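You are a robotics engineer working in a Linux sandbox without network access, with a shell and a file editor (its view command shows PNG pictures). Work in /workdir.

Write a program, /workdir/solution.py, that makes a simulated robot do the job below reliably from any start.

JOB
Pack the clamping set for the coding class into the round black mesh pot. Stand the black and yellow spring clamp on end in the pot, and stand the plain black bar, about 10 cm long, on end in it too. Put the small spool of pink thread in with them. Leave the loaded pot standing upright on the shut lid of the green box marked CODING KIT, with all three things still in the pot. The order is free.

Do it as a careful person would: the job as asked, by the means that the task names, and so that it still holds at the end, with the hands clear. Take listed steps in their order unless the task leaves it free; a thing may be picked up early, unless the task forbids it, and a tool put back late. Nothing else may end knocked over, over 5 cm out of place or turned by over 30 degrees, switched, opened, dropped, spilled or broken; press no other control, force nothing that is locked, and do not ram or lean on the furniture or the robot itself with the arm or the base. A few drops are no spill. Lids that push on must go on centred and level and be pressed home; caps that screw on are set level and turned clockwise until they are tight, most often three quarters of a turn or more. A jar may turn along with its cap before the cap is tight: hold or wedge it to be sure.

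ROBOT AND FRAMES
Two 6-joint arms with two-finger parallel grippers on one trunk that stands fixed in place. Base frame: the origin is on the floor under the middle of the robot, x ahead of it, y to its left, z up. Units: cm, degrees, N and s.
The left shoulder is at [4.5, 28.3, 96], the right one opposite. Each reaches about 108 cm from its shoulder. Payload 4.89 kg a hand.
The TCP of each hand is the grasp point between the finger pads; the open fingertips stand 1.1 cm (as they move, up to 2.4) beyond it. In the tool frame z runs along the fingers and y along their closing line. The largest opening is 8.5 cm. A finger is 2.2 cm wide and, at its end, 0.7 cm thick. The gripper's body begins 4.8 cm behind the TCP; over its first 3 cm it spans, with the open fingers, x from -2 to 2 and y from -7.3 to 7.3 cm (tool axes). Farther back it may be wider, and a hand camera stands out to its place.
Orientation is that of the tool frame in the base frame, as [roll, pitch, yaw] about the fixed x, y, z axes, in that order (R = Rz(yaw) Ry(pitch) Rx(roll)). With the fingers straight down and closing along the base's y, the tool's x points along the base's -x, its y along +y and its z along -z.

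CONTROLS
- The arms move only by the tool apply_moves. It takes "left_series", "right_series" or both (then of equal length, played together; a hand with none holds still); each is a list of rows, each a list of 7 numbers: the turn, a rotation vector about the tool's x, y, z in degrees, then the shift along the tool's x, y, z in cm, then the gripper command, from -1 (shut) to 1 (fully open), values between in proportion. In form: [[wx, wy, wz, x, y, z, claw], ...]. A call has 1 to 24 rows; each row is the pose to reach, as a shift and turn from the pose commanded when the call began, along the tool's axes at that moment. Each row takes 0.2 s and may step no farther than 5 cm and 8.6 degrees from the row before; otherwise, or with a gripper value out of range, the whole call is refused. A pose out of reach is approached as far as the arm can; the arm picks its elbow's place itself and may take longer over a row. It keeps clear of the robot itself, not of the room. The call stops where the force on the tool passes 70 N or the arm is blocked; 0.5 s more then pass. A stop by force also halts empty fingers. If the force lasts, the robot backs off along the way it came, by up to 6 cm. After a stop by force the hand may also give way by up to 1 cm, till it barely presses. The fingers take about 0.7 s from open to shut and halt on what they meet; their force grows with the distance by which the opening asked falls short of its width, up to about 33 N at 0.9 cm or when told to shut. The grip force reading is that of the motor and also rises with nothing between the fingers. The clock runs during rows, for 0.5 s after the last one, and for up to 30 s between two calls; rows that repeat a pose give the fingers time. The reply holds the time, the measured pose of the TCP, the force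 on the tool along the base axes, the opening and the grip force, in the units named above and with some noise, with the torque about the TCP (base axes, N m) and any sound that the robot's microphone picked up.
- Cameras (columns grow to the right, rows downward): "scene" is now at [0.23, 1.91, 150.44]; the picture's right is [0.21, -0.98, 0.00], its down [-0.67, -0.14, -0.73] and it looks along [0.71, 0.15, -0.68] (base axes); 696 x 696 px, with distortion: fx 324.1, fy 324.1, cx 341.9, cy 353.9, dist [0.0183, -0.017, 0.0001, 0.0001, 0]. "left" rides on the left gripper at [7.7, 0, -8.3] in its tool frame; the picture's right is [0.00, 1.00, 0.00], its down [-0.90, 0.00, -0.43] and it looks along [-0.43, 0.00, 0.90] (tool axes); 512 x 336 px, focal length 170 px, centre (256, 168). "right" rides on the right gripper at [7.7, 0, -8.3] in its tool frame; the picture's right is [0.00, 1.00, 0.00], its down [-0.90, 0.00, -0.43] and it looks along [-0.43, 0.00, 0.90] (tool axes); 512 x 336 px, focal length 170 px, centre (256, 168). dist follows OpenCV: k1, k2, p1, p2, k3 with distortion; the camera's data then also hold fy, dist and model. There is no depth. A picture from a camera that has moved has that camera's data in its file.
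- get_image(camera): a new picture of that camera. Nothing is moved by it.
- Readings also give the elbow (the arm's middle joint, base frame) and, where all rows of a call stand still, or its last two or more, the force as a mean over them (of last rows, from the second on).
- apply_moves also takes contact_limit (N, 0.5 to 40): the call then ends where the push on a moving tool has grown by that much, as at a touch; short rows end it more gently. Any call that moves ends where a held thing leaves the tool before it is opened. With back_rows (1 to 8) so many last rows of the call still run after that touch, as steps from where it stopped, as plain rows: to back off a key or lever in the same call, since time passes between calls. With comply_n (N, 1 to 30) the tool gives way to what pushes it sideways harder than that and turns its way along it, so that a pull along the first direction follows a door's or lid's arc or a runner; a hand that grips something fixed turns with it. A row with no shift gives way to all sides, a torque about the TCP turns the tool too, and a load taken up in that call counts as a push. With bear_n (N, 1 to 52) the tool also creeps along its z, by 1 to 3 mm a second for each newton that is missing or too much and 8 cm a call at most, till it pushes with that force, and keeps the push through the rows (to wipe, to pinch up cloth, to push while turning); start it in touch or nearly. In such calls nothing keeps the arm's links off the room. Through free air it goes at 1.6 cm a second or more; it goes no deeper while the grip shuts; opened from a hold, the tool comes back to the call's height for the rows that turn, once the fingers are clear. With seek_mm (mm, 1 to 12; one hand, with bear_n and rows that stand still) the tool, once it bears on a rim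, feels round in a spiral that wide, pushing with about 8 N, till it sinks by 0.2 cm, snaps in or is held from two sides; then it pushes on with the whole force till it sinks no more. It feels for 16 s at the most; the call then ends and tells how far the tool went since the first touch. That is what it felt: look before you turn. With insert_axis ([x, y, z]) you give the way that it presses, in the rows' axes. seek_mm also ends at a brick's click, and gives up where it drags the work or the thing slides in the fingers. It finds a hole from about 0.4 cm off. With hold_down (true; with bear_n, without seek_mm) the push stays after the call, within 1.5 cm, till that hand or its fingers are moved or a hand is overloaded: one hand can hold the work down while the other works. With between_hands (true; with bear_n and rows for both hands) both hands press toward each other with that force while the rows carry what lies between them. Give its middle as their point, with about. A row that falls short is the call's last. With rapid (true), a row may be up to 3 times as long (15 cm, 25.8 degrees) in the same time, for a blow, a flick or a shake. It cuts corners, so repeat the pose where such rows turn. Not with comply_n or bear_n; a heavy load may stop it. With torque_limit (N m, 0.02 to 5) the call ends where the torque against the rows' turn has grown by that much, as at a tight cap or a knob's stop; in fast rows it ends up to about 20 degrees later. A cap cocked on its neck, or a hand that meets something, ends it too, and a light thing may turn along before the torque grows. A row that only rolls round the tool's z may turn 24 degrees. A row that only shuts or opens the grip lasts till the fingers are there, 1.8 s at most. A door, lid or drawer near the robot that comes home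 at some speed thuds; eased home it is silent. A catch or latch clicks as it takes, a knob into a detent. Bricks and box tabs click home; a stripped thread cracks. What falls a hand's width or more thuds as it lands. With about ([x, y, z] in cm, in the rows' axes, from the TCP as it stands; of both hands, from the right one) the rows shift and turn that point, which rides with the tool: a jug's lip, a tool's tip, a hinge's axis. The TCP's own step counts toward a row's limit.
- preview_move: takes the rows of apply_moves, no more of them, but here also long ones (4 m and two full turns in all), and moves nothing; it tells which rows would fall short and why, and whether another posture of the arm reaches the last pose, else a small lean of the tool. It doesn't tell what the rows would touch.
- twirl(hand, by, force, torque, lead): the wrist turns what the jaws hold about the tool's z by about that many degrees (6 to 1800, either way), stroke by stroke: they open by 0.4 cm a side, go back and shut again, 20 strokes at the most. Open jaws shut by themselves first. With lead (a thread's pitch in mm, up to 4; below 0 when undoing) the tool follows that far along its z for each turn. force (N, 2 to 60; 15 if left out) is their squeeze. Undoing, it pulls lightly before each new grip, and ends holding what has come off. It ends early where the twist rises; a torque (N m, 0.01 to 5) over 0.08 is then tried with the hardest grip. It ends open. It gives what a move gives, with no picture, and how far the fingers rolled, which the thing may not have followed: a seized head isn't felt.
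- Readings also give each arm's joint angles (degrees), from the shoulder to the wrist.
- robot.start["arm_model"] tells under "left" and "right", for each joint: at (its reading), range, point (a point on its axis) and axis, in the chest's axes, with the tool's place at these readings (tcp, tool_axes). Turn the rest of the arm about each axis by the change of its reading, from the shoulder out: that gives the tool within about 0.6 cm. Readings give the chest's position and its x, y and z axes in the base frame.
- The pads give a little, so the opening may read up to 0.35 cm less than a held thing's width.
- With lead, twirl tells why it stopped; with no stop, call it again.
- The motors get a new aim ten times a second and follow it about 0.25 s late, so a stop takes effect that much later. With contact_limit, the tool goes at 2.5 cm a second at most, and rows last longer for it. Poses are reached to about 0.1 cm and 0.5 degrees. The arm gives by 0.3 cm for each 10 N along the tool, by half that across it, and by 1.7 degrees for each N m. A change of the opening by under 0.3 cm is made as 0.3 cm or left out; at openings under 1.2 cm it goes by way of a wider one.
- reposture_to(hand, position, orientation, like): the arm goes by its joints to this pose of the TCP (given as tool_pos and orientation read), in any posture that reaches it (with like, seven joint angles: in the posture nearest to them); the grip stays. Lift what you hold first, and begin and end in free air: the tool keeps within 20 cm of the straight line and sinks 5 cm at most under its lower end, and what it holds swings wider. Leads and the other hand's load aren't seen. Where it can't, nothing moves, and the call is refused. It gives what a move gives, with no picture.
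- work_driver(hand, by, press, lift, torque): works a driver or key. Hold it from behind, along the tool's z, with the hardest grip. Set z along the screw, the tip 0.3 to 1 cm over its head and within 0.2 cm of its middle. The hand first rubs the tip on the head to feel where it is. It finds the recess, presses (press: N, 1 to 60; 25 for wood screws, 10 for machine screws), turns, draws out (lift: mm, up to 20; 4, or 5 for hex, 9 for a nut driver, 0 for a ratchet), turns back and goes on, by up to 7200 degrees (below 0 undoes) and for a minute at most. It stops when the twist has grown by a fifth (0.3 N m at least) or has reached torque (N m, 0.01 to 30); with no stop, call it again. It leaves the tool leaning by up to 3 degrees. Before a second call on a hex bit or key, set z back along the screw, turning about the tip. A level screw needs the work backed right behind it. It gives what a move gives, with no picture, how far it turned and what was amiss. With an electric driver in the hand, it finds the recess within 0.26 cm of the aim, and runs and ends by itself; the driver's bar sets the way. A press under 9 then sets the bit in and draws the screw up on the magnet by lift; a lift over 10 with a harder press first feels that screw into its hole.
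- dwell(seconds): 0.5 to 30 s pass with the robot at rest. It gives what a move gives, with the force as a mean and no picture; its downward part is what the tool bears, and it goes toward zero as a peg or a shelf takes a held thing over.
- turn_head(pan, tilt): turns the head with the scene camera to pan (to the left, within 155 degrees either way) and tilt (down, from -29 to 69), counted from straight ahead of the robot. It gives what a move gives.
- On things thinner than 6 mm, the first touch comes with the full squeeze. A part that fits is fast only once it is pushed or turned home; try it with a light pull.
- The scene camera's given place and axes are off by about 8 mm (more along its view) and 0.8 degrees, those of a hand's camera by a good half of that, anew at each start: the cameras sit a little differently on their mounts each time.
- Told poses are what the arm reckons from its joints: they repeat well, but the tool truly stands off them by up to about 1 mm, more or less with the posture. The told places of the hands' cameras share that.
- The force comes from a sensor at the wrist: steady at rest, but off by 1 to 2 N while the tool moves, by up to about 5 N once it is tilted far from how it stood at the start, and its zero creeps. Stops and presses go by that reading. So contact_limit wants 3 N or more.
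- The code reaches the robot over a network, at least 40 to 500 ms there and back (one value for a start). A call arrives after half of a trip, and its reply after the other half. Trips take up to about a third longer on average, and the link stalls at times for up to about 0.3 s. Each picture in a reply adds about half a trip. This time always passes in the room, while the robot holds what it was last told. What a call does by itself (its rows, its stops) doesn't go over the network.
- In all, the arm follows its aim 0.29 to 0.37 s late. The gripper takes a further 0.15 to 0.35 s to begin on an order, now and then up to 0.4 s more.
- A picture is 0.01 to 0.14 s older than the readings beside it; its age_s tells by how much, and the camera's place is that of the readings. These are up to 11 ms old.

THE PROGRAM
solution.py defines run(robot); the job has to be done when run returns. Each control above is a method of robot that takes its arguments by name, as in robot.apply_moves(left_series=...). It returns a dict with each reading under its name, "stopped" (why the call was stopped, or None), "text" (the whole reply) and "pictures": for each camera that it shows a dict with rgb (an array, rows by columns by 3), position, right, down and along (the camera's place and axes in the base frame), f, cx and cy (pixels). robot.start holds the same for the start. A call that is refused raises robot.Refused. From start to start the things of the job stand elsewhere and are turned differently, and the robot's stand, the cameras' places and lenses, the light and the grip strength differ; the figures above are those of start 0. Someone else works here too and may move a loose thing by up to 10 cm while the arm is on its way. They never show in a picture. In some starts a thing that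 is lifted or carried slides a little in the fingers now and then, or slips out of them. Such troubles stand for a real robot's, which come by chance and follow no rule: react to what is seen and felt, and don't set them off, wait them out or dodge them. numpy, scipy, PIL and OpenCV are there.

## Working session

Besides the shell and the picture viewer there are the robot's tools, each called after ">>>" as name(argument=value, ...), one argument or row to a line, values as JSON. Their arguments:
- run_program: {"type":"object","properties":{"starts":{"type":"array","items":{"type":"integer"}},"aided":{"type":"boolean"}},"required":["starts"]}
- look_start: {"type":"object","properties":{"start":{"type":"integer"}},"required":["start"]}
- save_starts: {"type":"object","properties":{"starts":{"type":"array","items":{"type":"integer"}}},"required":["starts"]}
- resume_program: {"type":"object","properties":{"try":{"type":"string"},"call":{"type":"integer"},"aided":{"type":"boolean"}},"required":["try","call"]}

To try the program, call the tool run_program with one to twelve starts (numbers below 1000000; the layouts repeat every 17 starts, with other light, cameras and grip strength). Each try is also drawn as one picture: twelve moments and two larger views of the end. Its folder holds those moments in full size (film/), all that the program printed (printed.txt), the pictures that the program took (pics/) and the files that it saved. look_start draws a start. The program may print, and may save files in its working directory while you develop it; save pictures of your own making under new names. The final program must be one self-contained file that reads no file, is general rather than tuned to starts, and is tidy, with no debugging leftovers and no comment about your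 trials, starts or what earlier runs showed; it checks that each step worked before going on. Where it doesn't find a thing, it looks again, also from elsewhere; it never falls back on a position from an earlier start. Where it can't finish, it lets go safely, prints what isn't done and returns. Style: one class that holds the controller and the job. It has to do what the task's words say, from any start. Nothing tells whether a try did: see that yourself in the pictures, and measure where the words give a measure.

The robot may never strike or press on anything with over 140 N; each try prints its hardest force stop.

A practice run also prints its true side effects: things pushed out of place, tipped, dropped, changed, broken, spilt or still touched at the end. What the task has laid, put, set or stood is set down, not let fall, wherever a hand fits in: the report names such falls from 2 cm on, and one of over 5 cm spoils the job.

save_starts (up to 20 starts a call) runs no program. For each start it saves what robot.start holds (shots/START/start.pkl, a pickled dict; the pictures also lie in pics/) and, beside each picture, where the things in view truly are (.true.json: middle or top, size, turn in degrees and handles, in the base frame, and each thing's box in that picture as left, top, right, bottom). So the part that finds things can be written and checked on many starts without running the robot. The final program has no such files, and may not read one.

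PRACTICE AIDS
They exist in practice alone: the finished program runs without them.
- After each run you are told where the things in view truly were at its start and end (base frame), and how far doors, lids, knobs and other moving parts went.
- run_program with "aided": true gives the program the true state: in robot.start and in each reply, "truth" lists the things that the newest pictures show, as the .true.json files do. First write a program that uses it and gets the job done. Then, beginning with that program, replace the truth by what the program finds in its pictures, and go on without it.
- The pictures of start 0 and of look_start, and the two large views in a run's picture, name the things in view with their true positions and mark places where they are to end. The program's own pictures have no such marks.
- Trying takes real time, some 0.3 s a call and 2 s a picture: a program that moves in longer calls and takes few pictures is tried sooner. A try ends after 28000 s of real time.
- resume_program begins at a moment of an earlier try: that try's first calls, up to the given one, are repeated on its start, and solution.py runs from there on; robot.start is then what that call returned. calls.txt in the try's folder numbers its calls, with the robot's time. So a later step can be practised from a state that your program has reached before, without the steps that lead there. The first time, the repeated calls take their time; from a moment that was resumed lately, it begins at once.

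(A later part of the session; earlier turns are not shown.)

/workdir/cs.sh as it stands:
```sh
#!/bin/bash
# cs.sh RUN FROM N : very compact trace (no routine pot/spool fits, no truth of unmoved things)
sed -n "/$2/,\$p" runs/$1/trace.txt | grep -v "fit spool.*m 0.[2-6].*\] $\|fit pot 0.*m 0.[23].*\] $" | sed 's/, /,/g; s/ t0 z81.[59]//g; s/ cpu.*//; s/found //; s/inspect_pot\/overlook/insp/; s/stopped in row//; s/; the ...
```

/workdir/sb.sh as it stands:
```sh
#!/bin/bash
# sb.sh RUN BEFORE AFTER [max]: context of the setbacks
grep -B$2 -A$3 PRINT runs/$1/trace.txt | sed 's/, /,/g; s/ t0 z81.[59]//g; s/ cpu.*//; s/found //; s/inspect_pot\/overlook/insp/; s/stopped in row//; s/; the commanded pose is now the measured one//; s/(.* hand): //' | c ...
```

>>> run_program(
  starts=[59],
  aided=true,
)

```text
start 59: the program ran to its end; ended at 328 s after 190 calls; force stops 0; side effects: none; picture: runs/029_start59/film.png
truly, at the start (base frame, cm): thread spool middle [56.1, -16.9, 83.6], turned -66.0 degrees; pen pot middle [65.4, 16.1, 86.4], turned 111.0 degrees; spring clamp middle [60.9, 39.9, 82.7], turned -21.0 degrees; black spacer bar middle [64.3, -9.7, 82.4], turned -164.0 degrees; kit box middle [92.0, 11.3, 103.4], turned -91.0 degrees
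truly, at the end (base frame, cm): thread spool middle [90.9, 11.0, 108.5], turned 155.0 degrees; pen pot middle [90.2, 10.5, 111.6], turned 62.0 degrees; spring clamp middle [89.0, 8.7, 114.6], turned 143.0 degrees; black spacer bar middle [92.7, 10.1, 112.1], turned 84.0 degrees; kit box middle [92.0, 11.3, 103.4], turned -91.0 degrees; lamp pouch middle [45.6, -45.2, 82.3], turned -48.0 degrees; fan pouch middle [52.0, -57.1, 83.6], turned -60.0 degrees
truly, parts that move: spray bottle trigger turns from 0 (shut) to 20 (open) degrees: -0 at the start, -0 to -0 on the way, -0 at the end; science class set lid turns from 0 (shut) to 130 (open) degrees: -0 at the start, -0 to -0 on the way, -0 at the end; coding kit lid turns from 0 (shut) to 130 (open) degrees: -0 at the start, -0 to -0 on the way, -0 at the end; motors kit lid turns from 0 (shut) to 130 (open) degrees: -0 at the start, -0 to -0 on the way, -0 at the end; first circuits lid turns from 0 (shut) to 130 (open) degrees: -0 at the start, -0 to -0 on the way, -0 at the end; middle window handle turns from 0 (shut) to 110 (open) degrees: -0 at the start, -0 to -0 on the way, -0 at the end
cut. Done.
```

```bash
cd /workdir && ./cs.sh 029_start59 "plan spool" 70
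```

```text
 50.8 plan spool right tilt 16.0 slot -44.0
 60.5 PIC 18 take pot:[65.4,16.1,86.4]
 60.5 fit spool 5/12 [0.55,0.81] m 0.52 moved [0.35,2.44] err [-0.35,0.17,-0.7] NONE
 63.4 PIC 19 take pot:[65.4,16.1,86.4]
 63.4 fit spool 5/12 [0.45,0.96] m 0.55 moved [0.53,0.79] err [-0.3,0.23,-0.7] NONE
 70.1 grip 2.77 32.9
 74.0 PIC 20 take spool:[56.1,-16.9,97.7] t0 z95.5 pot:[65.4,16.1,86.4]
 75.4 plan spool right tilt 16.0 slot -44.0
 78.4 PIC 21 insert/present spool:[62.5,10.8,94.9] t1 z92.8 pot:[65.4,16.1,86.4]
 86.3 PIC 22 insert spool:[66.6,14.7,92.2] t21 z89.5 pot:[65.6,15.8,86.4]
 87.7 glimpse 0.28 0.46
 94.0 PIC 23 insp spool:[64.8,15.7,83.3] t90 z81.9 pot:[65.8,15.7,86.4]
 94.0 plan bar right tilt 46.0 slot 47.0
 102.2 PIC 24 take spool:[64.8,15.7,83.3] t90 z81.9 pot:[65.8,15.7,86.4]
 102.2 fit bar 0/1 [1.0,0.82] m 0.58 moved [0.37,1.46] err [-0.01,0.06,0.0] 
 104.4 PIC 25 take spool:[64.8,15.7,83.3] t90 z81.9 pot:[65.8,15.7,86.4]
 104.4 fit bar 0/1 [1.0,0.76] m 0.56 moved [0.04,0.08] err [0.03,0.04,0.0] 
 110.0 grip 1.58 32.4
 114.2 STOP right 10 the held thing left the tool short [-0.03,0.02,-0.0] F [-1.3,1.8,-0.9] op 0.0 z 98.24 heard: thud
 114.2 PRINT a move was cut short.
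 123.0 PIC 26 insp spool:[64.8,15.7,83.3] t90 z81.9 pot:[65.8,15.7,86.4]
 143.9 search bar [64.0,-9.5,82.4] true [64.3,-9.5,82.4] 0
 148.2 PIC 36 seek/overlook spool:[64.8,15.7,83.3] t90 z81.9 pot:[65.8,15.7,86.4]
 148.2 fit bar 0/1 [1.0,0.7] m 0.55 moved [0.31,0.55] err [0.05,-0.05,0.0] 
 148.2 plan bar right tilt 46.0 slot 47.0
 154.0 PIC 37 take spool:[64.8,15.7,83.3] t90 z81.9 pot:[65.8,15.7,86.4]
 154.0 fit bar 0/1 [1.0,0.73] m 0.55 moved [0.09,0.13] err [-0.02,0.02,0.0] 
 156.3 PIC 38 take spool:[64.8,15.7,83.3] t90 z81.9 pot:[65.8,15.7,86.4]
 156.3 fit bar 0/1 [1.0,0.76] m 0.57 moved [0.04,0.06] err [0.02,0.04,0.0] 
 161.9 grip 1.58 32.6
 165.9 PIC 39 take spool:[64.8,15.7,83.3] t90 z81.9 pot:[65.8,15.7,86.4] bar:[64.3,-9.5,96.4] t0 z95.5
 167.2 fit bar 0/16 [1.0,0.77] m 0.61 moved [0.0,0.0] err [0.02,0.04,0.0] 
 173.7 PIC 40 insp spool:[64.8,15.7,83.3] t90 z81.9 pot:[65.8,15.7,86.4] bar:[62.8,24.2,100.5] t54 z95.9
 175.6 fit bar 8/16 [1.0,0.77] m 0.78 moved [0.36,2.16] err [0.08,0.01,-0.18] 
 175.6 plan bar right tilt 43.84 slot 47.0
 179.8 PIC 41 insert/present spool:[64.8,15.7,83.3] t90 z81.9 pot:[65.8,15.7,86.4] bar:[62.7,21.0,98.4] t88 z93.3
 181.2 fit bar 0/16 [1.0,0.77] m 0.76 moved [0.0,0.0] err [0.15,0.09,-0.18] 
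 194.8 STOP right touch short [-0.02,-0.01,1.13] F [-1.3,-0.2,2.6] op 1.58 z 91.86
 194.8 PIC 42 insert spool:[64.8,15.7,83.3] t90 z81.9 pot:[65.8,15.7,86.4] bar:[67.5,17.3,86.9] t88 z81.9
 196.2 glimpse 0.27 0.12
 202.9 PIC 43 insp spool:[64.9,15.7,83.3] t90 z81.8 pot:[65.9,15.7,86.4] bar:[67.3,17.2,86.9] t90 z81.9
 202.9 plan clamp left tilt 56.36 slot 10.0
 218.3 PIC 44 take spool:[64.9,15.7,83.3] t90 z81.8 pot:[65.9,15.7,86.4] bar:[67.3,17.2,86.9] t90 z81.9
 218.3 fit clamp 0/1 [0.94,1.0,1.0] m 0.78 moved [0.36,0.82] err [0.25,0.12,0.0] 
 220.6 PIC 45 take spool:[64.9,15.7,83.3] t90 z81.8 pot:[65.9,15.7,86.4] bar:[67.3,17.2,86.9] t90 z81.9
 220.6 fit clamp 0/1 [0.93,1.0,0.95] m 0.75 moved [0.05,0.05] err [0.3,0.11,0.0] 
 226.2 grip 1.51 33.0
 230.2 PIC 46 take spool:[64.9,15.7,83.3] t90 z81.8 pot:[65.9,15.7,86.4] bar:[67.3,17.2,86.9] t90 z81.9 clamp:[60.8,39.8,96.8] t2 z95.5
 231.5 fit clamp 0/16 [0.97,0.89,0.96] m 0.71 moved [0.23,2.11] err [0.36,0.11,-0.01] 
 241.3 PIC 47 insp spool:[64.9,15.7,83.3] t90 z81.8 pot:[65.9,15.7,86.4] bar:[67.3,17.2,86.9] t90 z81.9 clamp:[64.8,20.6,99.0] t45 z92.6
 243.2 fit clamp 0/16 [0.94,0.83,0.92] m 0.56 moved [0.54,1.67] err [0.02,-0.02,-0.01] 
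 243.2 plan clamp left tilt 55.35 slot 10.0
 248.0 PIC 48 insert/present spool:[64.9,15.7,83.3] t90 z81.8 pot:[65.9,15.7,86.4] bar:[67.3,17.2,86.9] t90 z81.9 clamp:[67.2,8.0,102.1] t78 z94.4
 249.4 fit clamp 0/16 [0.88,0.71,0.94] m 0.53 moved [0.16,1.64] err [0.17,-0.04,-0.16] 
 260.6 STOP left touch short [-0.03,0.05,0.91] F [0.4,0.8,1.0] op 1.51 z 98.1
 268.5 STOP left touch short [-0.01,0.01,1.0] F [0.8,0.5,0.8] op 1.51 z 95.88
 268.5 PIC 49 insert spool:[65.1,16.4,83.3] t90 z81.4 pot:[65.2,15.7,86.4] bar:[66.8,17.3,86.9] t90 z81.9 clamp:[64.7,13.3,89.5] t79 z81.9
 271.0 fit clamp 0/16 [0.97,0.62,0.98] m 0.47 moved [0.2,0.83] err [0.18,0.01,-0.08] 
 271.0 glimpse 0.28 0.64
 278.9 PIC 50 insp spool:[65.3,16.6,83.3] t90 z81.4 pot:[65.2,15.7,86.4] bar:[67.1,17.4,86.9] t90 z81.9 clamp:[65.7,13.6,89.5] t72 z81.9
 278.9 fit spool 6/12 [0.19,0.64,0.27] m 0.14 moved [2.12,4.12] err [0.83,1.33,0.0] NONE
 278.9 fit spool 3/10 [0.24,0.27,0.5] m 0.14 moved [0.97,0.0] err [0.6,-0.3,0.75] NONE
 278.9 fit clamp 0/7 [1.0,0.88] m 0.71 moved [1.01,8.33] err [0.15,0.07,0.62] 
 285.6 PIC 51 shelve/take spool:[65.3,16.6,83.3] t90 z81.4 pot:[65.2,15.7,86.4] bar:[67.1,17.4,86.9] t90 z81.9 clamp:[65.7,13.6,89.5] t72 z81.9
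 288.2 PIC 52 shelve/take spool:[65.3,16.6,83.3] t90 z81.4 pot:[65.2,15.7,86.4] bar:[67.1,17.4,86.9] t90 z81.9 clamp:[65.7,13.6,89.5] t72 z81.9
 296.3 grip 7.78 33.0
 300.3 PIC 53 shelve/take spool:[65.3,16.6,97.2] t90 z95.4 pot:[65.2,15.8,100.4] t0 z95.5 bar:[67.1,17.4,100.9] t90 z95.9 clamp:[65.7,13.7,103.4] t72 z95.9
 313.5 STOP left touch short [-0.04,0.03,2.22] F [1.4,0.3,-0.1] op 7.78 z 114.42
 319.8 PIC 54 check_shelved spool:[90.9,11.0,108.5] t90 z106.6 pot:[90.2,10.5,111.6] t0 z106.7 bar:[92.7,10.1,112.1] t90 z107.1 clamp:[89.0,8.7,114.6] t71 z107.1
 319.8 glimpse 0.14 0.04
```

>>> run_program(
  starts=[60,61,62,63,64,65,47],
  aided=true,
)

```text
start 60: the program ran to its end; ended at 331 s after 162 calls; force stops 0; side effects: none; picture: runs/030_start60/film.png
truly, at the start (base frame, cm): thread spool middle [47.5, -24.5, 83.6], turned -24.0 degrees; pen pot middle [50.0, 7.7, 86.4], turned -157.0 degrees; spring clamp middle [48.7, 40.7, 82.7], turned 42.0 degrees; black spacer bar middle [60.5, -5.2, 82.4], turned 133.0 degrees; kit box middle [87.0, 11.3, 103.4], turned -91.0 degrees
truly, at the end (base frame, cm): thread spool middle [85.2, 9.7, 108.5], turned -94.0 degrees; pen pot middle [85.7, 11.0, 111.6], turned -136.0 degrees; spring clamp middle [84.8, 9.2, 114.7], turned 131.0 degrees; black spacer bar middle [88.1, 11.1, 112.2], turned -107.0 degrees; kit box middle [87.0, 11.3, 103.4], turned -91.0 degrees; lamp pouch middle [40.6, -45.2, 82.3], turned -48.0 degrees; fan pouch middle [47.0, -57.1, 83.6], turned -60.0 degrees; beeper pouch middle [46.6, -49.7, 82.2], turned -30.0 degrees; dial pouch middle [47.0, -59.0, 82.2], turned -52.0 degrees
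truly, parts that move: spray bottle trigger turns from 0 (shut) to 20 (open) degrees: -0 at the start, -0 to -0 on the way, -0 at the end; science class set lid turns from 0 (shut) to 130 (open) degrees: -0 at the start, -0 to -0 on the way, -0 at the end; coding kit lid turns from 0 (shut) to 130 (open) degrees: -0 at the start, -0 to -0 on the way, -0 at the end; first circuits lid turns from 0 (shut) to 130 (open) degrees: -0 at the start, -0 to -0 on the way, -0 at the end; motors kit lid turns from 0 (shut) to 130 (open) degrees: -0 at the start, -0 to -0 on the way, -0 at the end; middle window handle turns from 0 (shut) to 110 (open) degrees: -0 at the start, -0 to -0 on the way, -0 at the end
Done.

start 61: the program ran to its end; ended at 493 s after 301 calls; force stops 0; side effects: none; picture: runs/030_start61/film.png
truly, at the start (base frame, cm): thread spool middle [65.3, -6.2, 83.6], turned 98.0 degrees; pen pot middle [61.2, 14.9, 86.4], turned -138.0 degrees; spring clamp middle [70.8, 42.7, 82.7], turned -82.0 degrees; black spacer bar middle [53.2, -21.4, 82.4], turned 29.0 degrees; kit box middle [97.0, 11.3, 103.4], turned -91.0 degrees
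truly, at the end (base frame, cm): thread spool middle [94.1, 9.9, 108.5], turned 41.0 degrees; pen pot middle [95.4, 10.3, 111.6], turned -150.0 degrees; spring clamp middle [96.4, 8.0, 116.3], turned 160.0 degrees; black spacer bar middle [97.4, 11.8, 112.1], turned -55.0 degrees; kit box middle [97.0, 11.3, 103.4], turned -91.0 degrees
truly, parts that move: science class set lid turns from 0 (shut) to 130 (open) degrees: -0 at the start, -0 to -0 on the way, -0 at the end; coding kit lid turns from 0 (shut) to 130 (open) degrees: -0 at the start, -0 to -0 on the way, -0 at the end; first circuits lid turns from 0 (shut) to 130 (open) degrees: -0 at the start, -0 to -0 on the way, -0 at the end; motors kit lid turns from 0 (shut) to 130 (open) degrees: -0 at the start, -0 to -0 on the way, -0 at the end; spray bottle trigger turns from 0 (shut) to 20 (open) degrees: -0 at the start, -0 to -0 on the way, -0 at the end; middle window handle turns from 0 (shut) to 110 (open) degrees: -0 at the start, -0 to -0 on the way, -0 at the end
spool ?. cut. clamp does not get to floor of pot.x2 clamp has caught on rim.x2 Done.

start 62: the program ran to its end; ended at 865 s after 464 calls; force stops 0; side effects: none; picture: runs/030_start62/film.png
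truly, at the start (base frame, cm): thread spool middle [46.9, -17.0, 83.6], turned 158.0 degrees; pen pot middle [59.3, 2.7, 86.4], turned 99.0 degrees; spring clamp middle [59.1, 25.6, 82.7], turned 166.0 degrees; black spacer bar middle [69.3, -18.6, 82.4], turned 104.0 degrees; kit box middle [92.0, 6.3, 103.4], turned -91.0 degrees
truly, at the end (base frame, cm): thread spool middle [93.2, 3.7, 108.5], turned -86.0 degrees; pen pot middle [92.5, 3.0, 111.6], turned -20.0 degrees; spring clamp middle [87.4, 4.2, 117.9], turned 103.0 degrees; black spacer bar middle [90.5, 1.5, 112.1], turned -53.0 degrees; kit box middle [92.0, 6.3, 103.4], turned -91.0 degrees; lamp pouch middle [45.6, -50.2, 82.3], turned -48.0 degrees
truly, parts that move: spray bottle trigger turns from 0 (shut) to 20 (open) degrees: -0 at the start, -0 to -0 on the way, -0 at the end; science class set lid turns from 0 (shut) to 130 (open) degrees: -0 at the start, -0 to -0 on the way, -0 at the end; coding kit lid turns from 0 (shut) to 130 (open) degrees: -0 at the start, -0 to -0 on the way, -0 at the end; first circuits lid turns from 0 (shut) to 130 (open) degrees: -0 at the start, -0 to -0 on the way, -0 at the end; motors kit lid turns from 0 (shut) to 130 (open) degrees: -0 at the start, -0 to -0 on the way, -0 at the end; middle window handle turns from 0 (shut) to 110 (open) degrees: -0 at the start, -0 to -0 on the way, -0 at the end
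clamp does not get to floor of pot.x3 clamp has caught on rim.x3 clamp has missed pot. cut.x2 a place is out of reach. cut. pot ?.x3 clamp has missed pot.x2 pot ?.x2 jaws did not close on pot. pot is off its place. jaws did not close on pot. pot ?. Done.

start 63: the program ran to its end; ended at 339 s after 178 calls; force stops 0; side effects: none; picture: runs/030_start63/film.png
truly, at the start (base frame, cm): thread spool middle [72.9, -2.1, 83.6], turned 133.0 degrees; pen pot middle [58.0, -6.3, 86.4], turned 145.0 degrees; spring clamp middle [58.6, 14.6, 82.7], turned 39.0 degrees; black spacer bar middle [77.4, -18.2, 82.4], turned -158.0 degrees; kit box middle [97.0, 1.3, 103.4], turned -91.0 degrees
truly, at the end (base frame, cm): thread spool middle [95.9, 2.5, 108.5], turned -126.0 degrees; pen pot middle [95.2, 1.1, 111.6], turned 152.0 degrees; spring clamp middle [94.8, -1.4, 115.2], turned -171.0 degrees; black spacer bar middle [96.9, -0.9, 112.1], turned -133.0 degrees; kit box middle [97.1, 1.6, 103.4], turned -92.0 degrees; lamp pouch middle [50.6, -55.2, 82.3], turned -48.0 degrees
truly, parts that move: science class set lid turns from 0 (shut) to 130 (open) degrees: -0 at the start, -0 to -0 on the way, -0 at the end; first circuits lid turns from 0 (shut) to 130 (open) degrees: -0 at the start, -0 to -0 on the way, -0 at the end; coding kit lid turns from 0 (shut) to 130 (open) degrees: -0 at the start, -0 to -0 on the way, -0 at the end; motors kit lid turns from 0 (shut) to 130 (open) degrees: -0 at the start, -0 to -0 on the way, -0 at the end; spray bottle trigger turns from 0 (shut) to 20 (open) degrees: -0 at the start, -0 to -0 on the way, -0 at the end; middle window handle turns from 0 (shut) to 110 (open) degrees: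 -0 at the start, -0 to -0 on the way, -0 at the end
jaws did not close on bar. Done.

start 64: the program ran to its end; ended at 523 s after 302 calls; force stops 0; side effects: none; picture: runs/030_start64/film.png
truly, at the start (base frame, cm): thread spool middle [49.7, 6.9, 83.6], turned -152.0 degrees; pen pot middle [69.7, 5.1, 86.4], turned 6.0 degrees; spring clamp middle [57.7, 24.9, 82.7], turned -121.0 degrees; black spacer bar middle [68.5, -20.1, 82.4], turned 55.0 degrees; kit box middle [92.0, 6.3, 103.4], turned -91.0 degrees
truly, at the end (base frame, cm): thread spool middle [88.9, 6.0, 108.5], turned -4.0 degrees; pen pot middle [90.5, 5.8, 111.6], turned -39.0 degrees; spring clamp middle [91.5, 3.7, 116.3], turned 165.0 degrees; black spacer bar middle [93.0, 5.0, 112.1], turned -122.0 degrees; kit box middle [92.0, 6.3, 103.4], turned -91.0 degrees; lamp pouch middle [45.6, -50.2, 82.3], turned -48.0 degrees
truly, parts that move: spray bottle trigger turns from 0 (shut) to 20 (open) degrees: -0 at the start, -0 to -0 on the way, -0 at the end; science class set lid turns from 0 (shut) to 130 (open) degrees: -0 at the start, -0 to -0 on the way, -0 at the end; coding kit lid turns from 0 (shut) to 130 (open) degrees: -0 at the start, -0 to -0 on the way, -0 at the end; motors kit lid turns from 0 (shut) to 130 (open) degrees: -0 at the start, -0 to -0 on the way, -0 at the end; first circuits lid turns from 0 (shut) to 130 (open) degrees: -0 at the start, -0 to -0 on the way, -0 at the end; middle window handle turns from 0 (shut) to 110 (open) degrees: -0 at the start, -0 to -0 on the way, -0 at the end
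cut. clamp does not get to floor of pot.x3 cut. Done.

start 65: the program ran to its end; ended at 281 s after 150 calls; force stops 0; side effects: none; picture: runs/030_start65/film.png
truly, at the start (base frame, cm): thread spool middle [70.7, -2.0, 83.6], turned -1.0 degrees; pen pot middle [60.3, 3.3, 86.4], turned -27.0 degrees; spring clamp middle [57.5, 38.4, 82.7], turned 10.0 degrees; black spacer bar middle [72.5, -14.2, 82.4], turned -132.0 degrees; kit box middle [97.0, 1.3, 103.4], turned -91.0 degrees
truly, at the end (base frame, cm): thread spool middle [95.5, 1.2, 108.5], turned 31.0 degrees; pen pot middle [95.6, 0.2, 111.6], turned -28.0 degrees; spring clamp middle [96.4, -1.7, 114.6], turned -161.0 degrees; black spacer bar middle [97.3, 1.9, 112.1], turned 133.0 degrees; kit box middle [97.0, 1.3, 103.4], turned -91.0 degrees; lamp pouch middle [50.6, -55.2, 82.3], turned -48.0 degrees
truly, parts that move: spray bottle trigger turns from 0 (shut) to 20 (open) degrees: -0 at the start, -0 to -0 on the way, -0 at the end; science class set lid turns from 0 (shut) to 130 (open) degrees: -0 at the start, -0 to -0 on the way, -0 at the end; coding kit lid turns from 0 (shut) to 130 (open) degrees: -0 at the start, -0 to -0 on the way, -0 at the end; first circuits lid turns from 0 (shut) to 130 (open) degrees: -0 at the start, -0 to -0 on the way, -0 at the end; motors kit lid turns from 0 (shut) to 130 (open) degrees: -0 at the start, -0 to -0 on the way, -0 at the end; middle window handle turns from 0 (shut) to 110 (open) degrees: -0 at the start, -0 to -0 on the way, -0 at the end
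Done.

start 47: the program ran to its end; ended at 646 s after 318 calls; force stops 0; side effects: none; picture: runs/030_start47/film.png
truly, at the start (base frame, cm): thread spool middle [49.7, 6.9, 83.6], turned -152.0 degrees; pen pot middle [69.7, 5.1, 86.4], turned 6.0 degrees; spring clamp middle [57.7, 24.9, 82.7], turned -121.0 degrees; black spacer bar middle [68.5, -20.1, 82.4], turned 55.0 degrees; kit box middle [92.0, 6.3, 103.4], turned -91.0 degrees
truly, at the end (base frame, cm): thread spool middle [69.0, 5.4, 83.3], turned 40.0 degrees; pen pot middle [70.0, 5.0, 86.4], turned 5.0 degrees; spring clamp middle [72.1, 4.3, 89.5], turned 61.0 degrees; black spacer bar middle [70.8, 2.8, 87.0], turned -138.0 degrees; kit box middle [92.0, 6.3, 103.4], turned -91.0 degrees; lamp pouch middle [45.6, -50.2, 82.3], turned -48.0 degrees
truly, parts that move: spray bottle trigger turns from 0 (shut) to 20 (open) degrees: -0 at the start, -0 to -0 on the way, -0 at the end; science class set lid turns from 0 (shut) to 130 (open) degrees: -0 at the start, -0 to -0 on the way, -0 at the end; coding kit lid turns from 0 (shut) to 130 (open) degrees: -0 at the start, -0 to -0 on the way, -0 at the end; motors kit lid turns from 0 (shut) to 130 (open) degrees: -0 at the start, -0 to -0 on the way, -0 at the end; first circuits lid turns from 0 (shut) to 130 (open) degrees: -0 at the start, -0 to -0 on the way, -0 at the end
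cut. spool is off its place. spool ?.x2 pot ?. there is no room to take pot. pot ?. there is no room to take pot.9 Not done: pot does not stand on lid.
```

```bash
cd /workdir && ./cs.sh 030_start64 "plan bar" 100 's/ pot:\[69.7,5.1,86.4\]//' | grep -v "fit bar\|fit clamp 0/1\|PIC.*take" | head -60
```

```text
 91.3 plan bar right tilt 46.0 slot 13.0
 112.6 grip 1.6 42.6
 127.0 PIC 27 insp spool:[70.4,4.0,83.3] t90 z81.4 pot:[70.1,4.5,86.4] bar:[68.8,-4.5,100.4] t54 z95.8
 129.1 plan bar right tilt 46.0 slot 13.0
 133.5 PIC 28 insert/present spool:[70.4,4.0,83.3] t90 z81.4 pot:[70.1,4.5,86.4] bar:[70.6,10.8,98.2] t90 z93.2
 148.6 STOP right touch short [-0.07,-0.0,1.37] F [1.4,-0.5,2.8] op 1.6 z 91.94
 148.6 PIC 29 insert spool:[70.4,4.0,83.3] t90 z81.4 pot:[70.1,4.5,86.4] bar:[72.5,5.0,86.9] t90 z81.9
 150.1 glimpse 0.21 0.09
 155.7 PIC 30 insp spool:[70.4,4.0,83.3] t90 z81.4 pot:[70.1,4.5,86.4] bar:[72.4,5.0,86.9] t90 z81.9
 155.7 plan clamp left tilt 56.36 slot 40.0
 176.4 grip 1.47 42.7
 179.9 STOP left 9 the held thing left the tool short [-0.02,-0.23,-2.39] F [0.0,1.2,-1.0] op 0.0 z 95.96
 179.9 PRINT a move was cut short.
 188.3 PIC 33 insp spool:[70.4,4.0,83.3] t90 z81.4 pot:[70.1,4.5,86.4] bar:[72.4,5.0,86.9] t90 z81.9
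 188.3 fit clamp 0/6 [0.3,0.0] m 0.04 moved [0.7,21.32] err [16.58,-20.85,5.55] NONE
 208.7 search clamp [55.0,29.5,82.7] true [56.6,28.2,82.7] 2
 213.6 PIC 43 seek/overlook spool:[70.4,4.0,83.3] t90 z81.4 pot:[70.1,4.5,86.4] bar:[72.4,5.0,86.9] t90 z81.9
 213.6 plan clamp left tilt 56.36 slot -20.0
 227.4 grip 1.47 42.8
 239.7 PIC 47 insp spool:[70.4,4.0,83.3] t90 z81.4 pot:[70.1,4.5,86.4] bar:[72.4,5.0,86.9] t90 z81.9 clamp:[69.8,9.5,98.4] t51 z91.5
 241.8 plan clamp left tilt 50.35 slot -20.0
 246.9 PIC 48 insert/present spool:[70.4,4.0,83.3] t90 z81.4 pot:[70.1,4.5,86.4] bar:[72.4,5.0,86.9] t90 z81.9 clamp:[67.1,-2.8,101.8] t80 z94.0
 259.6 STOP left touch short [-0.02,0.0,1.64] F [0.1,0.7,-1.6] op 1.44 z 99.25
 264.9 STOP left touch short [0.08,-0.02,1.55] F [-0.5,0.9,-1.3] op 1.44 z 99.25
 270.3 STOP left touch short [0.05,0.05,1.51] F [-0.5,0.8,-1.0] op 1.44 z 99.17
 275.8 STOP left touch short [-0.05,-0.08,1.45] F [-0.2,0.8,-1.5] op 1.44 z 99.06
 281.2 STOP left touch short [-0.04,0.02,1.43] F [-0.1,0.9,-1.3] op 1.44 z 98.95
 286.8 STOP left touch short [-0.01,0.04,1.37] F [-1.0,0.6,-1.5] op 1.41 z 99.03
 289.2 PRINT the clamp does not get to the floor of the pot.
 294.8 PIC 49 insp spool:[68.1,4.3,83.3] t90 z81.8 pot:[68.8,5.0,86.4] bar:[71.2,5.2,86.9] t90 z81.9 clamp:[66.6,-8.3,98.0] t50 z91.2
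 297.0 plan clamp left tilt 51.51 slot 20.0
 302.4 PIC 50 insert/present spool:[68.1,4.3,83.3] t90 z81.8 pot:[68.8,5.0,86.4] bar:[71.2,5.2,86.9] t90 z81.9 clamp:[70.9,-2.7,102.4] t79 z94.7
 315.4 STOP left touch short [0.01,-0.06,1.18] F [-1.0,0.2,-1.0] op 1.41 z 98.7
 320.6 STOP left touch short [-0.02,0.01,1.07] F [-0.3,0.7,-0.2] op 1.41 z 98.68
 326.1 STOP left touch short [0.04,0.0,1.4] F [-0.8,0.5,-1.0] op 1.36 z 98.97
 331.5 STOP left touch short [-0.03,-0.01,1.35] F [-0.4,0.7,-0.7] op 1.36 z 98.87
 337.0 STOP left touch short [-0.06,-0.01,1.35] F [-1.0,0.6,-0.9] op 1.36 z 98.78
 342.7 STOP left touch short [0.05,0.01,1.29] F [-0.7,0.5,-0.7] op 1.36 z 98.86
 345.1 PRINT the clamp does not get to the floor of the pot.
 350.9 PIC 51 insp spool:[67.0,4.4,83.3] t90 z81.8 pot:[67.6,4.5,86.4] bar:[70.1,4.6,86.9] t90 z81.9 clamp:[68.4,-7.6,97.2] t53 z90.2
 350.9 fit pot 0/2 [0.74,0.86,0.87] m 0.41 moved [1.28,0.0] err [0.06,0.05,0.0] 
 353.1 plan clamp left tilt 48.41 slot -60.0
 359.2 PIC 52 insert/present spool:[67.0,4.4,83.3] t90 z81.8 pot:[67.6,4.5,86.4] bar:[70.1,4.6,86.9] t90 z81.9 clamp:[60.5,1.2,102.5] t79 z94.9
 372.4 STOP left touch short [0.0,0.0,1.63] F [0.5,1.3,-0.6] op 1.31 z 99.61
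 377.6 STOP left touch short [0.05,0.02,1.55] F [0.3,1.4,-0.8] op 1.31 z 99.62
 383.1 STOP left touch short [-0.04,-0.01,1.49] F [0.5,1.5,-0.5] op 1.31 z 99.52
 388.5 STOP left touch short [-0.01,-0.02,1.51] F [0.0,1.7,-2.6] op 1.36 z 99.49
 394.0 STOP left touch short [-0.01,0.02,1.42] F [-0.2,1.1,-1.5] op 1.36 z 99.31
 399.7 STOP left touch short [0.0,0.02,1.18] F [0.1,0.9,-0.5] op 1.36 z 99.21
 402.1 PRINT the clamp does not get to the floor of the pot.
 408.7 PIC 53 insp spool:[66.0,6.1,83.3] t90 z81.8 pot:[67.2,5.9,86.4] bar:[69.6,6.1,86.9] t90 z81.9 clamp:[67.0,-8.3,97.5] t51 z90.6
 408.7 fit pot 0/2 [0.76,0.84,0.86] m 0.42 moved [1.42,0.0] err [0.05,0.01,0.0] 
 411.0 plan clamp left tilt 50.89 slot 50.0
 417.0 PIC 54 insert/present spool:[66.0,6.1,83.3] t90 z81.8 pot:[67.2,5.9,86.4] bar:[69.6,6.1,86.9] t90 z81.9 clamp:[72.7,0.3,102.4] t82 z94.7
 430.7 STOP left touch short [0.04,0.04,4.1] F [-0.4,0.0,0.8] op 1.31 z 99.66
 430.7 PIC 55 insert spool:[66.0,6.0,83.3] t90 z81.8 pot:[67.2,5.9,86.4] bar:[69.6,6.1,86.9] t90 z81.9 clamp:[68.3,3.7,92.2] t83 z84.5
 433.4 glimpse 0.24 0.29
 442.2 PIC 56 insp spool:[66.0,5.1,83.3] t90 z81.7 pot:[67.2,5.9,86.4] bar:[69.5,6.5,87.0] t91 z81.9 clamp:[68.6,5.0,91.9] t71 z84.2
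 442.2 fit spool 10/12 [0.09,1.0,0.0] m 0.28 moved [0.76,3.66] err [1.31,2.3,0.0] NONE
 442.2 fit clamp 0/7 [0.83,1.0] m 0.62 moved [0.48,14.28] err [0.15,-0.03,0.82] 
```

```bash
cd /workdir && ./cs.sh 030_start61 "plan clamp" 100 | grep -v "fit bar\|fit clamp 0/1\|PIC.*take" | head -60
```

```text
 183.2 plan clamp left tilt 56.36 slot 100.0
 203.4 grip 1.5 27.9
 205.8 STOP left 5 the held thing left the tool short [0.05,-0.12,-8.3] F [2.1,-0.5,-1.0] op 0.0 z 90.05
 205.8 PRINT a move was cut short.
 215.3 PIC 46 insp spool:[60.3,14.8,83.3] t90 z81.5 pot:[61.4,14.7,86.4] bar:[62.5,16.8,86.9] t90 z81.9
 215.3 fit clamp 0/6 [0.0,0.0] m 0.0 moved [0.0,0.0] err [-9.07,-26.15,6.8] NONE
 233.6 search clamp [68.0,42.5,82.7] true [70.5,42.8,82.7] 2
 239.2 PIC 56 seek/overlook spool:[60.3,14.8,83.3] t90 z81.5 pot:[61.4,14.7,86.4] bar:[62.5,16.8,86.9] t90 z81.9
 239.2 plan clamp left tilt 56.36 slot 100.0
 252.5 grip 1.47 27.8
 265.6 PIC 60 insp spool:[60.3,14.8,83.3] t90 z81.5 pot:[61.4,14.7,86.4] bar:[62.5,16.8,86.9] t90 z81.9 clamp:[61.1,19.6,98.4] t51 z91.6
 267.5 plan clamp left tilt 50.69 slot 100.0
 274.8 PIC 61 insert/present spool:[60.3,14.8,83.3] t90 z81.5 pot:[61.4,14.7,86.4] bar:[62.5,16.8,86.9] t90 z81.9 clamp:[69.3,15.4,102.3] t79 z94.6
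 286.9 STOP left touch short [0.09,0.02,1.62] F [-2.5,-1.7,2.3] op 1.47 z 98.71
 291.9 STOP left touch short [-0.06,0.03,1.57] F [-2.1,-1.6,1.9] op 1.47 z 98.75
 297.0 STOP left touch short [-0.02,-0.03,1.48] F [-2.4,-1.6,1.5] op 1.47 z 98.62
 301.9 STOP left touch short [0.02,-0.02,1.45] F [-2.2,-1.6,1.9] op 1.47 z 98.54
 306.9 STOP left touch short [0.04,0.02,1.46] F [-2.4,-2.0,0.2] op 1.47 z 98.46
 312.2 STOP left touch short [0.03,0.03,1.19] F [-2.3,-1.9,0.2] op 1.47 z 98.33
 314.4 PRINT the clamp does not get to the floor of the pot.
 322.0 PIC 62 insp spool:[61.1,12.2,83.3] t90 z81.6 pot:[61.3,13.0,86.4] bar:[62.2,15.3,86.9] t90 z81.9 clamp:[61.5,19.7,97.9] t55 z90.8
 322.0 fit pot 0/2 [0.71,0.76,0.91] m 0.43 moved [1.59,0.0] err [0.14,-0.05,0.0] 
 324.0 plan clamp left tilt 46.53 slot 30.0
 329.0 PIC 63 insert/present spool:[61.1,12.2,83.3] t90 z81.6 pot:[61.3,13.0,86.4] bar:[62.2,15.3,86.9] t90 z81.9 clamp:[64.8,5.8,102.3] t79 z94.7
 330.3 fit pot 0/2 [0.84,0.87,0.84] m 0.4 moved [0.03,0.0] err [0.17,-0.04,0.0] 
 342.1 STOP left touch short [-0.08,-0.04,1.03] F [1.0,-1.5,1.7] op 1.44 z 98.5
 346.9 STOP left touch short [0.04,0.08,1.07] F [1.2,-1.9,1.2] op 1.44 z 98.63
 351.9 STOP left touch short [-0.03,-0.06,1.08] F [1.5,-1.8,1.6] op 1.44 z 98.6
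 357.0 STOP left touch short [0.01,0.03,1.08] F [1.0,-1.9,1.1] op 1.44 z 98.55
 362.1 STOP left touch short [0.07,0.02,1.04] F [0.9,-2.2,1.5] op 1.44 z 98.42
 367.1 STOP left touch short [-0.09,-0.02,1.48] F [1.4,-1.6,1.3] op 1.44 z 99.0
 369.3 PRINT the clamp does not get to the floor of the pot.
 374.7 PIC 64 insp spool:[59.1,11.6,83.3] t90 z81.3 pot:[59.9,12.7,86.4] bar:[60.9,15.2,86.9] t90 z81.9 clamp:[61.4,0.1,98.0] t54 z91.0
 374.7 fit pot 0/2 [0.74,0.93,0.93] m 0.47 moved [1.49,0.0] err [0.1,-0.0,0.0] 
 376.7 plan clamp left tilt 48.38 slot 20.0
 381.8 PIC 65 insert/present spool:[59.1,11.6,83.3] t90 z81.3 pot:[59.9,12.7,86.4] bar:[60.9,15.2,86.9] t90 z81.9 clamp:[62.3,5.3,102.3] t96 z94.6
 389.1 STOP left touch short [-0.0,0.02,1.16] F [1.5,-3.3,1.8] op 1.4 z 105.2
 389.1 PRINT the clamp has caught on the rim.
 394.1 PIC 66 insp spool:[59.1,11.6,83.3] t90 z81.3 pot:[59.9,12.7,86.4] bar:[61.0,15.2,86.9] t90 z81.9 clamp:[59.6,-0.1,97.7] t53 z90.8
 394.1 fit pot 0/2 [0.72,0.9,0.91] m 0.46 moved [0.06,0.0] err [0.11,-0.06,0.0] 
 395.9 plan clamp left tilt 49.04 slot -90.0
 402.1 PIC 67 insert/present spool:[59.1,11.6,83.3] t90 z81.3 pot:[59.9,12.7,86.4] bar:[61.0,15.2,86.9] t90 z81.9 clamp:[52.2,13.3,102.4] t82 z94.8
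 409.1 STOP left touch short [-0.01,-0.11,1.65] F [1.1,-0.8,0.0] op 1.4 z 106.38
 409.1 PRINT the clamp has caught on the rim.
 415.5 PIC 68 insp spool:[59.1,11.6,83.3] t90 z81.3 pot:[59.9,12.7,86.4] bar:[60.9,15.2,86.9] t90 z81.9 clamp:[59.8,0.0,97.6] t53 z90.6
 415.5 fit pot 0/2 [0.71,0.9,0.87] m 0.47 moved [0.06,0.0] err [0.09,-0.01,0.0] 
 417.4 plan clamp left tilt 49.0 slot 0.0
 421.2 PIC 69 insert/present spool:[59.1,11.6,83.3] t90 z81.3 pot:[59.9,12.7,86.4] bar:[60.9,15.2,86.9] t90 z81.9 clamp:[59.0,4.8,102.5] t82 z94.8
 433.6 STOP left touch short [0.01,0.08,4.24] F [2.1,-2.0,0.6] op 1.36 z 99.54
 433.6 PIC 70 insert spool:[59.1,11.7,83.3] t90 z81.3 pot:[60.0,12.8,86.4] bar:[61.2,15.2,86.9] t90 z81.9 clamp:[59.2,10.6,92.1] t83 z84.4
 435.9 glimpse 0.37 0.14
 443.6 PIC 71 insp spool:[58.8,11.8,83.3] t91 z81.3 pot:[60.0,12.8,86.4] bar:[61.5,14.8,87.0] t91 z81.9 clamp:[61.5,10.8,91.2] t72 z83.3
 443.6 fit spool 8/12 [0.0,1.0,0.5] m 0.31 moved [1.61,5.96] err [2.77,2.74,0.0] NONE
 443.6 fit clamp 0/7 [1.0,0.64] m 0.69 moved [0.33,31.13] err [0.39,-0.07,0.04] 
 461.0 grip 7.73 27.7
 478.6 STOP left touch short [-0.03,-0.2,2.17] F [2.2,-3.1,0.6] op 7.73 z 114.37
 484.7 PIC 75 check_shelved spool:[94.1,9.9,108.5] t90 z106.5 pot:[95.4,10.3,111.6] t0 z106.7 bar:[97.4,11.8,112.1] t90 z107.1 clamp:[96.4,8.0,116.3] t71 z108.5
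 484.7 glimpse 0.23 0.06
 484.7 fit clamp 0/7 [0.86,0.5] m 0.41 moved [1.09,9.29] err [0.41,-0.08,0.23] 
 492.7 PRINT Done.
```

```bash
cd /workdir && ./cs.sh 030_start47 "plan spool" 200 | grep -v "fit bar\|fit clamp 0/1\|PIC.*take\|fit spool.*NONE" | cut -c1-150 | head -50; echo; ./sb.sh 030_start63 6 3 20
```

```text
 65.2 plan spool right tilt 16.0 slot -4.0
 90.7 grip 2.76 40.5
 97.3 plan spool right tilt 16.0 slot -4.0
 100.0 STOP right 6 the held thing left the tool short [-6.57,3.46,5.34] F [1.4,1.2,0.0] op 0.0 z 103.95 heard: thud
 100.0 PRINT a move was cut short.
 105.5 PIC 21 insp pot:[69.7,5.1,86.4]
 133.3 search spool [61.5,4.5,83.65] true [60.7,4.8,82.9] 90
 137.0 PIC 31 seek/overlook pot:[69.7,5.1,86.4]
 137.0 PRINT the spool is off its place.
 141.5 PIC 32 insp pot:[69.7,5.1,86.4]
 144.6 PIC 33 make_room/overlook pot:[69.7,5.1,86.4]
 162.3 fit spool 0/1 [0.86,0.0,0.0] m 0.19 moved [0.07,0.0] err [0.16,-0.05,0.75] 
 169.8 grip 2.76 41.0
 185.6 PIC 37 put_aside spool:[57.9,5.3,91.9] t180 z89.7 pot:[69.7,5.1,86.4]
 194.4 STOP left touch short [0.19,0.18,2.06] F [0.2,0.2,1.8] op 2.76 z 85.47
 202.5 PIC 38 insp pot:[69.7,5.1,86.4]
 202.5 plan spool right tilt 16.0 slot -4.0
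 219.5 PRINT the spool is not where it was.
 228.2 PIC 41 insp pot:[69.7,5.1,86.4]
 256.9 search spool [53.5,2.5,83.65] true [53.4,2.8,83.6] 180
 260.9 PIC 51 seek/overlook pot:[69.7,5.1,86.4]
 260.9 PRINT the spool is not where it was.
 267.0 PIC 52 insp pot:[69.7,5.1,86.4]
 295.0 search spool [53.0,2.5,83.65] true [53.4,2.8,83.6] 180
 298.7 PIC 62 seek/overlook pot:[69.7,5.1,86.4]
 298.7 fit spool 0/1 [0.14,1.0,0.0] m 0.15 moved [0.43,0.0] err [-0.01,-0.13,0.05] 
 298.7 plan spool right tilt 16.0 slot -54.0
 317.1 grip 2.76 41.0
 323.8 plan spool right tilt 16.0 slot -54.0
 328.1 PIC 66 insert/present spool:[65.6,0.3,95.0] t179 z92.8 pot:[69.7,5.1,86.4]
 330.2 fit pot 0/2 [0.1,0.76,0.66] m 0.15 moved [0.09,0.0] err [-0.08,-0.11,0.0] 
 337.8 PIC 67 insert spool:[70.8,3.5,92.2] t159 z89.5 pot:[69.9,4.9,86.4]
 340.0 glimpse 0.22 0.77
 347.4 PIC 68 insp spool:[70.1,5.6,83.3] t90 z81.3 pot:[70.0,4.7,86.4]
 347.4 plan bar right tilt 46.0 slot -47.0
 368.0 grip 1.6 41.8
 384.1 PIC 72 insp spool:[70.1,5.6,83.3] t90 z81.3 pot:[70.0,4.7,86.4] bar:[71.5,-4.5,100.6] t54 z96.0
 387.1 plan bar right tilt 44.54 slot -47.0
 392.6 PIC 73 insert/present spool:[70.1,5.6,83.3] t90 z81.3 pot:[70.0,4.7,86.4] bar:[66.8,-0.6,98.1] t88 z93.1
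 406.8 STOP right touch short [0.11,-0.03,1.26] F [0.8,0.9,0.5] op 1.6 z 94.44
 416.3 STOP right touch short [0.03,-0.01,1.23] F [1.1,-0.1,0.8] op 1.6 z 91.71
 416.3 PIC 74 insert spool:[69.0,5.3,83.3] t90 z81.7 pot:[70.0,4.7,86.4] bar:[71.2,2.7,86.9] t88 z81.9
 418.6 glimpse 0.13 0.08
 426.1 PIC 75 insp spool:[69.0,5.2,83.3] t90 z81.7 pot:[70.0,4.5,86.4] bar:[71.1,2.6,86.9] t90 z81.9
 426.1 plan clamp left tilt 56.36 slot 80.0
 449.2 grip 1.52 40.5
 462.8 PIC 79 insp spool:[69.0,5.2,83.3] t90 z81.7 pot:[70.0,4.5,86.4] bar:[71.1,2.6,86.9] t90 z81.9 clamp:[69.2,9.4,98.4] t50 z91.6
 465.5 plan clamp left tilt 51.49 slot 80.0
 472.1 PIC 80 insert/present spool:[69.0,5.2,83.3] t90 z81.7 pot:[70.0,4.5,86.4] bar:[71.1,2.6,86.9] t90 z81.9 clamp:[66.3,5.8,99.2] t100 z91.5
 486.6 STOP left touch short [-0.05,-0.05,0.58] F [2.6,3.0,0.4] op 1.48 z 97.36

 103.1 plan bar right tilt 46.0 slot -57.0
 110.8 PIC 24 take spool:[58.9,-5.5,83.3] t90 z81.4 pot:[58.2,-6.7,86.4]
 110.8   fit bar 0/1 [1.0,0.82] m 0.46 moved [1.38,2.51] err [0.1,-0.06,0.0] 
 113.2 PIC 25 take spool:[58.9,-5.5,83.3] t90 z81.4 pot:[58.2,-6.7,86.4]
 113.2   fit bar 0/1 [1.0,0.76] m 0.46 moved [0.02,0.23] err [0.08,-0.09,0.0] 
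 117.4   STOP right touch short [0.23,-0.62,0.73] F [0.3,1.7,2.6] op 3.99 z 84.97
 120.1 PRINT Setback: the jaws did not close on the bar.
 128.0 PIC 26 insp spool:[58.9,-5.5,83.3] t90 z81.4 pot:[58.2,-6.7,86.4]
 128.0   fit pot 0/2 [0.83,0.94,0.9] m 0.31 moved [0.02,0.0] err [0.06,0.11,0.0] 
 128.0   fit spool 10/12 [0.54,0.62,1.0] m 0.39 moved [0.17,0.7] err [0.01,-0.1,0.0] 
--
 303.6   grip 7.96 25.8
 307.7 PIC 43 shelve/take spool:[57.8,-5.2,97.2] t90 z95.3 pot:[57.0,-6.5,100.3] t0 z95.4 bar:[58.6,-8.6,100.9] t89 z95.8 clamp:[56.6,-9.0,104.0] t76 z96.1
 323.0   STOP right touch short [-0.28,0.29,2.21] F [3.3,1.1,0.9] op 7.96 z 114.41
 329.4 PIC 44 check_shelved spool:[95.9,2.5,108.5] t90 z106.6 pot:[95.2,1.1,111.6] t0 z106.7 bar:[96.9,-0.9,112.1] t89 z107.1 clamp:[94.8,-1.4,115.2] t76 z107.3
 329.4   glimpse 0.14 0.37
 329.4   fit clamp 0/7 [0.77,0.97] m 0.56 moved [1.16,22.73] err [0.99,-0.3,-0.02] 
 339.3 PRINT Done.
```

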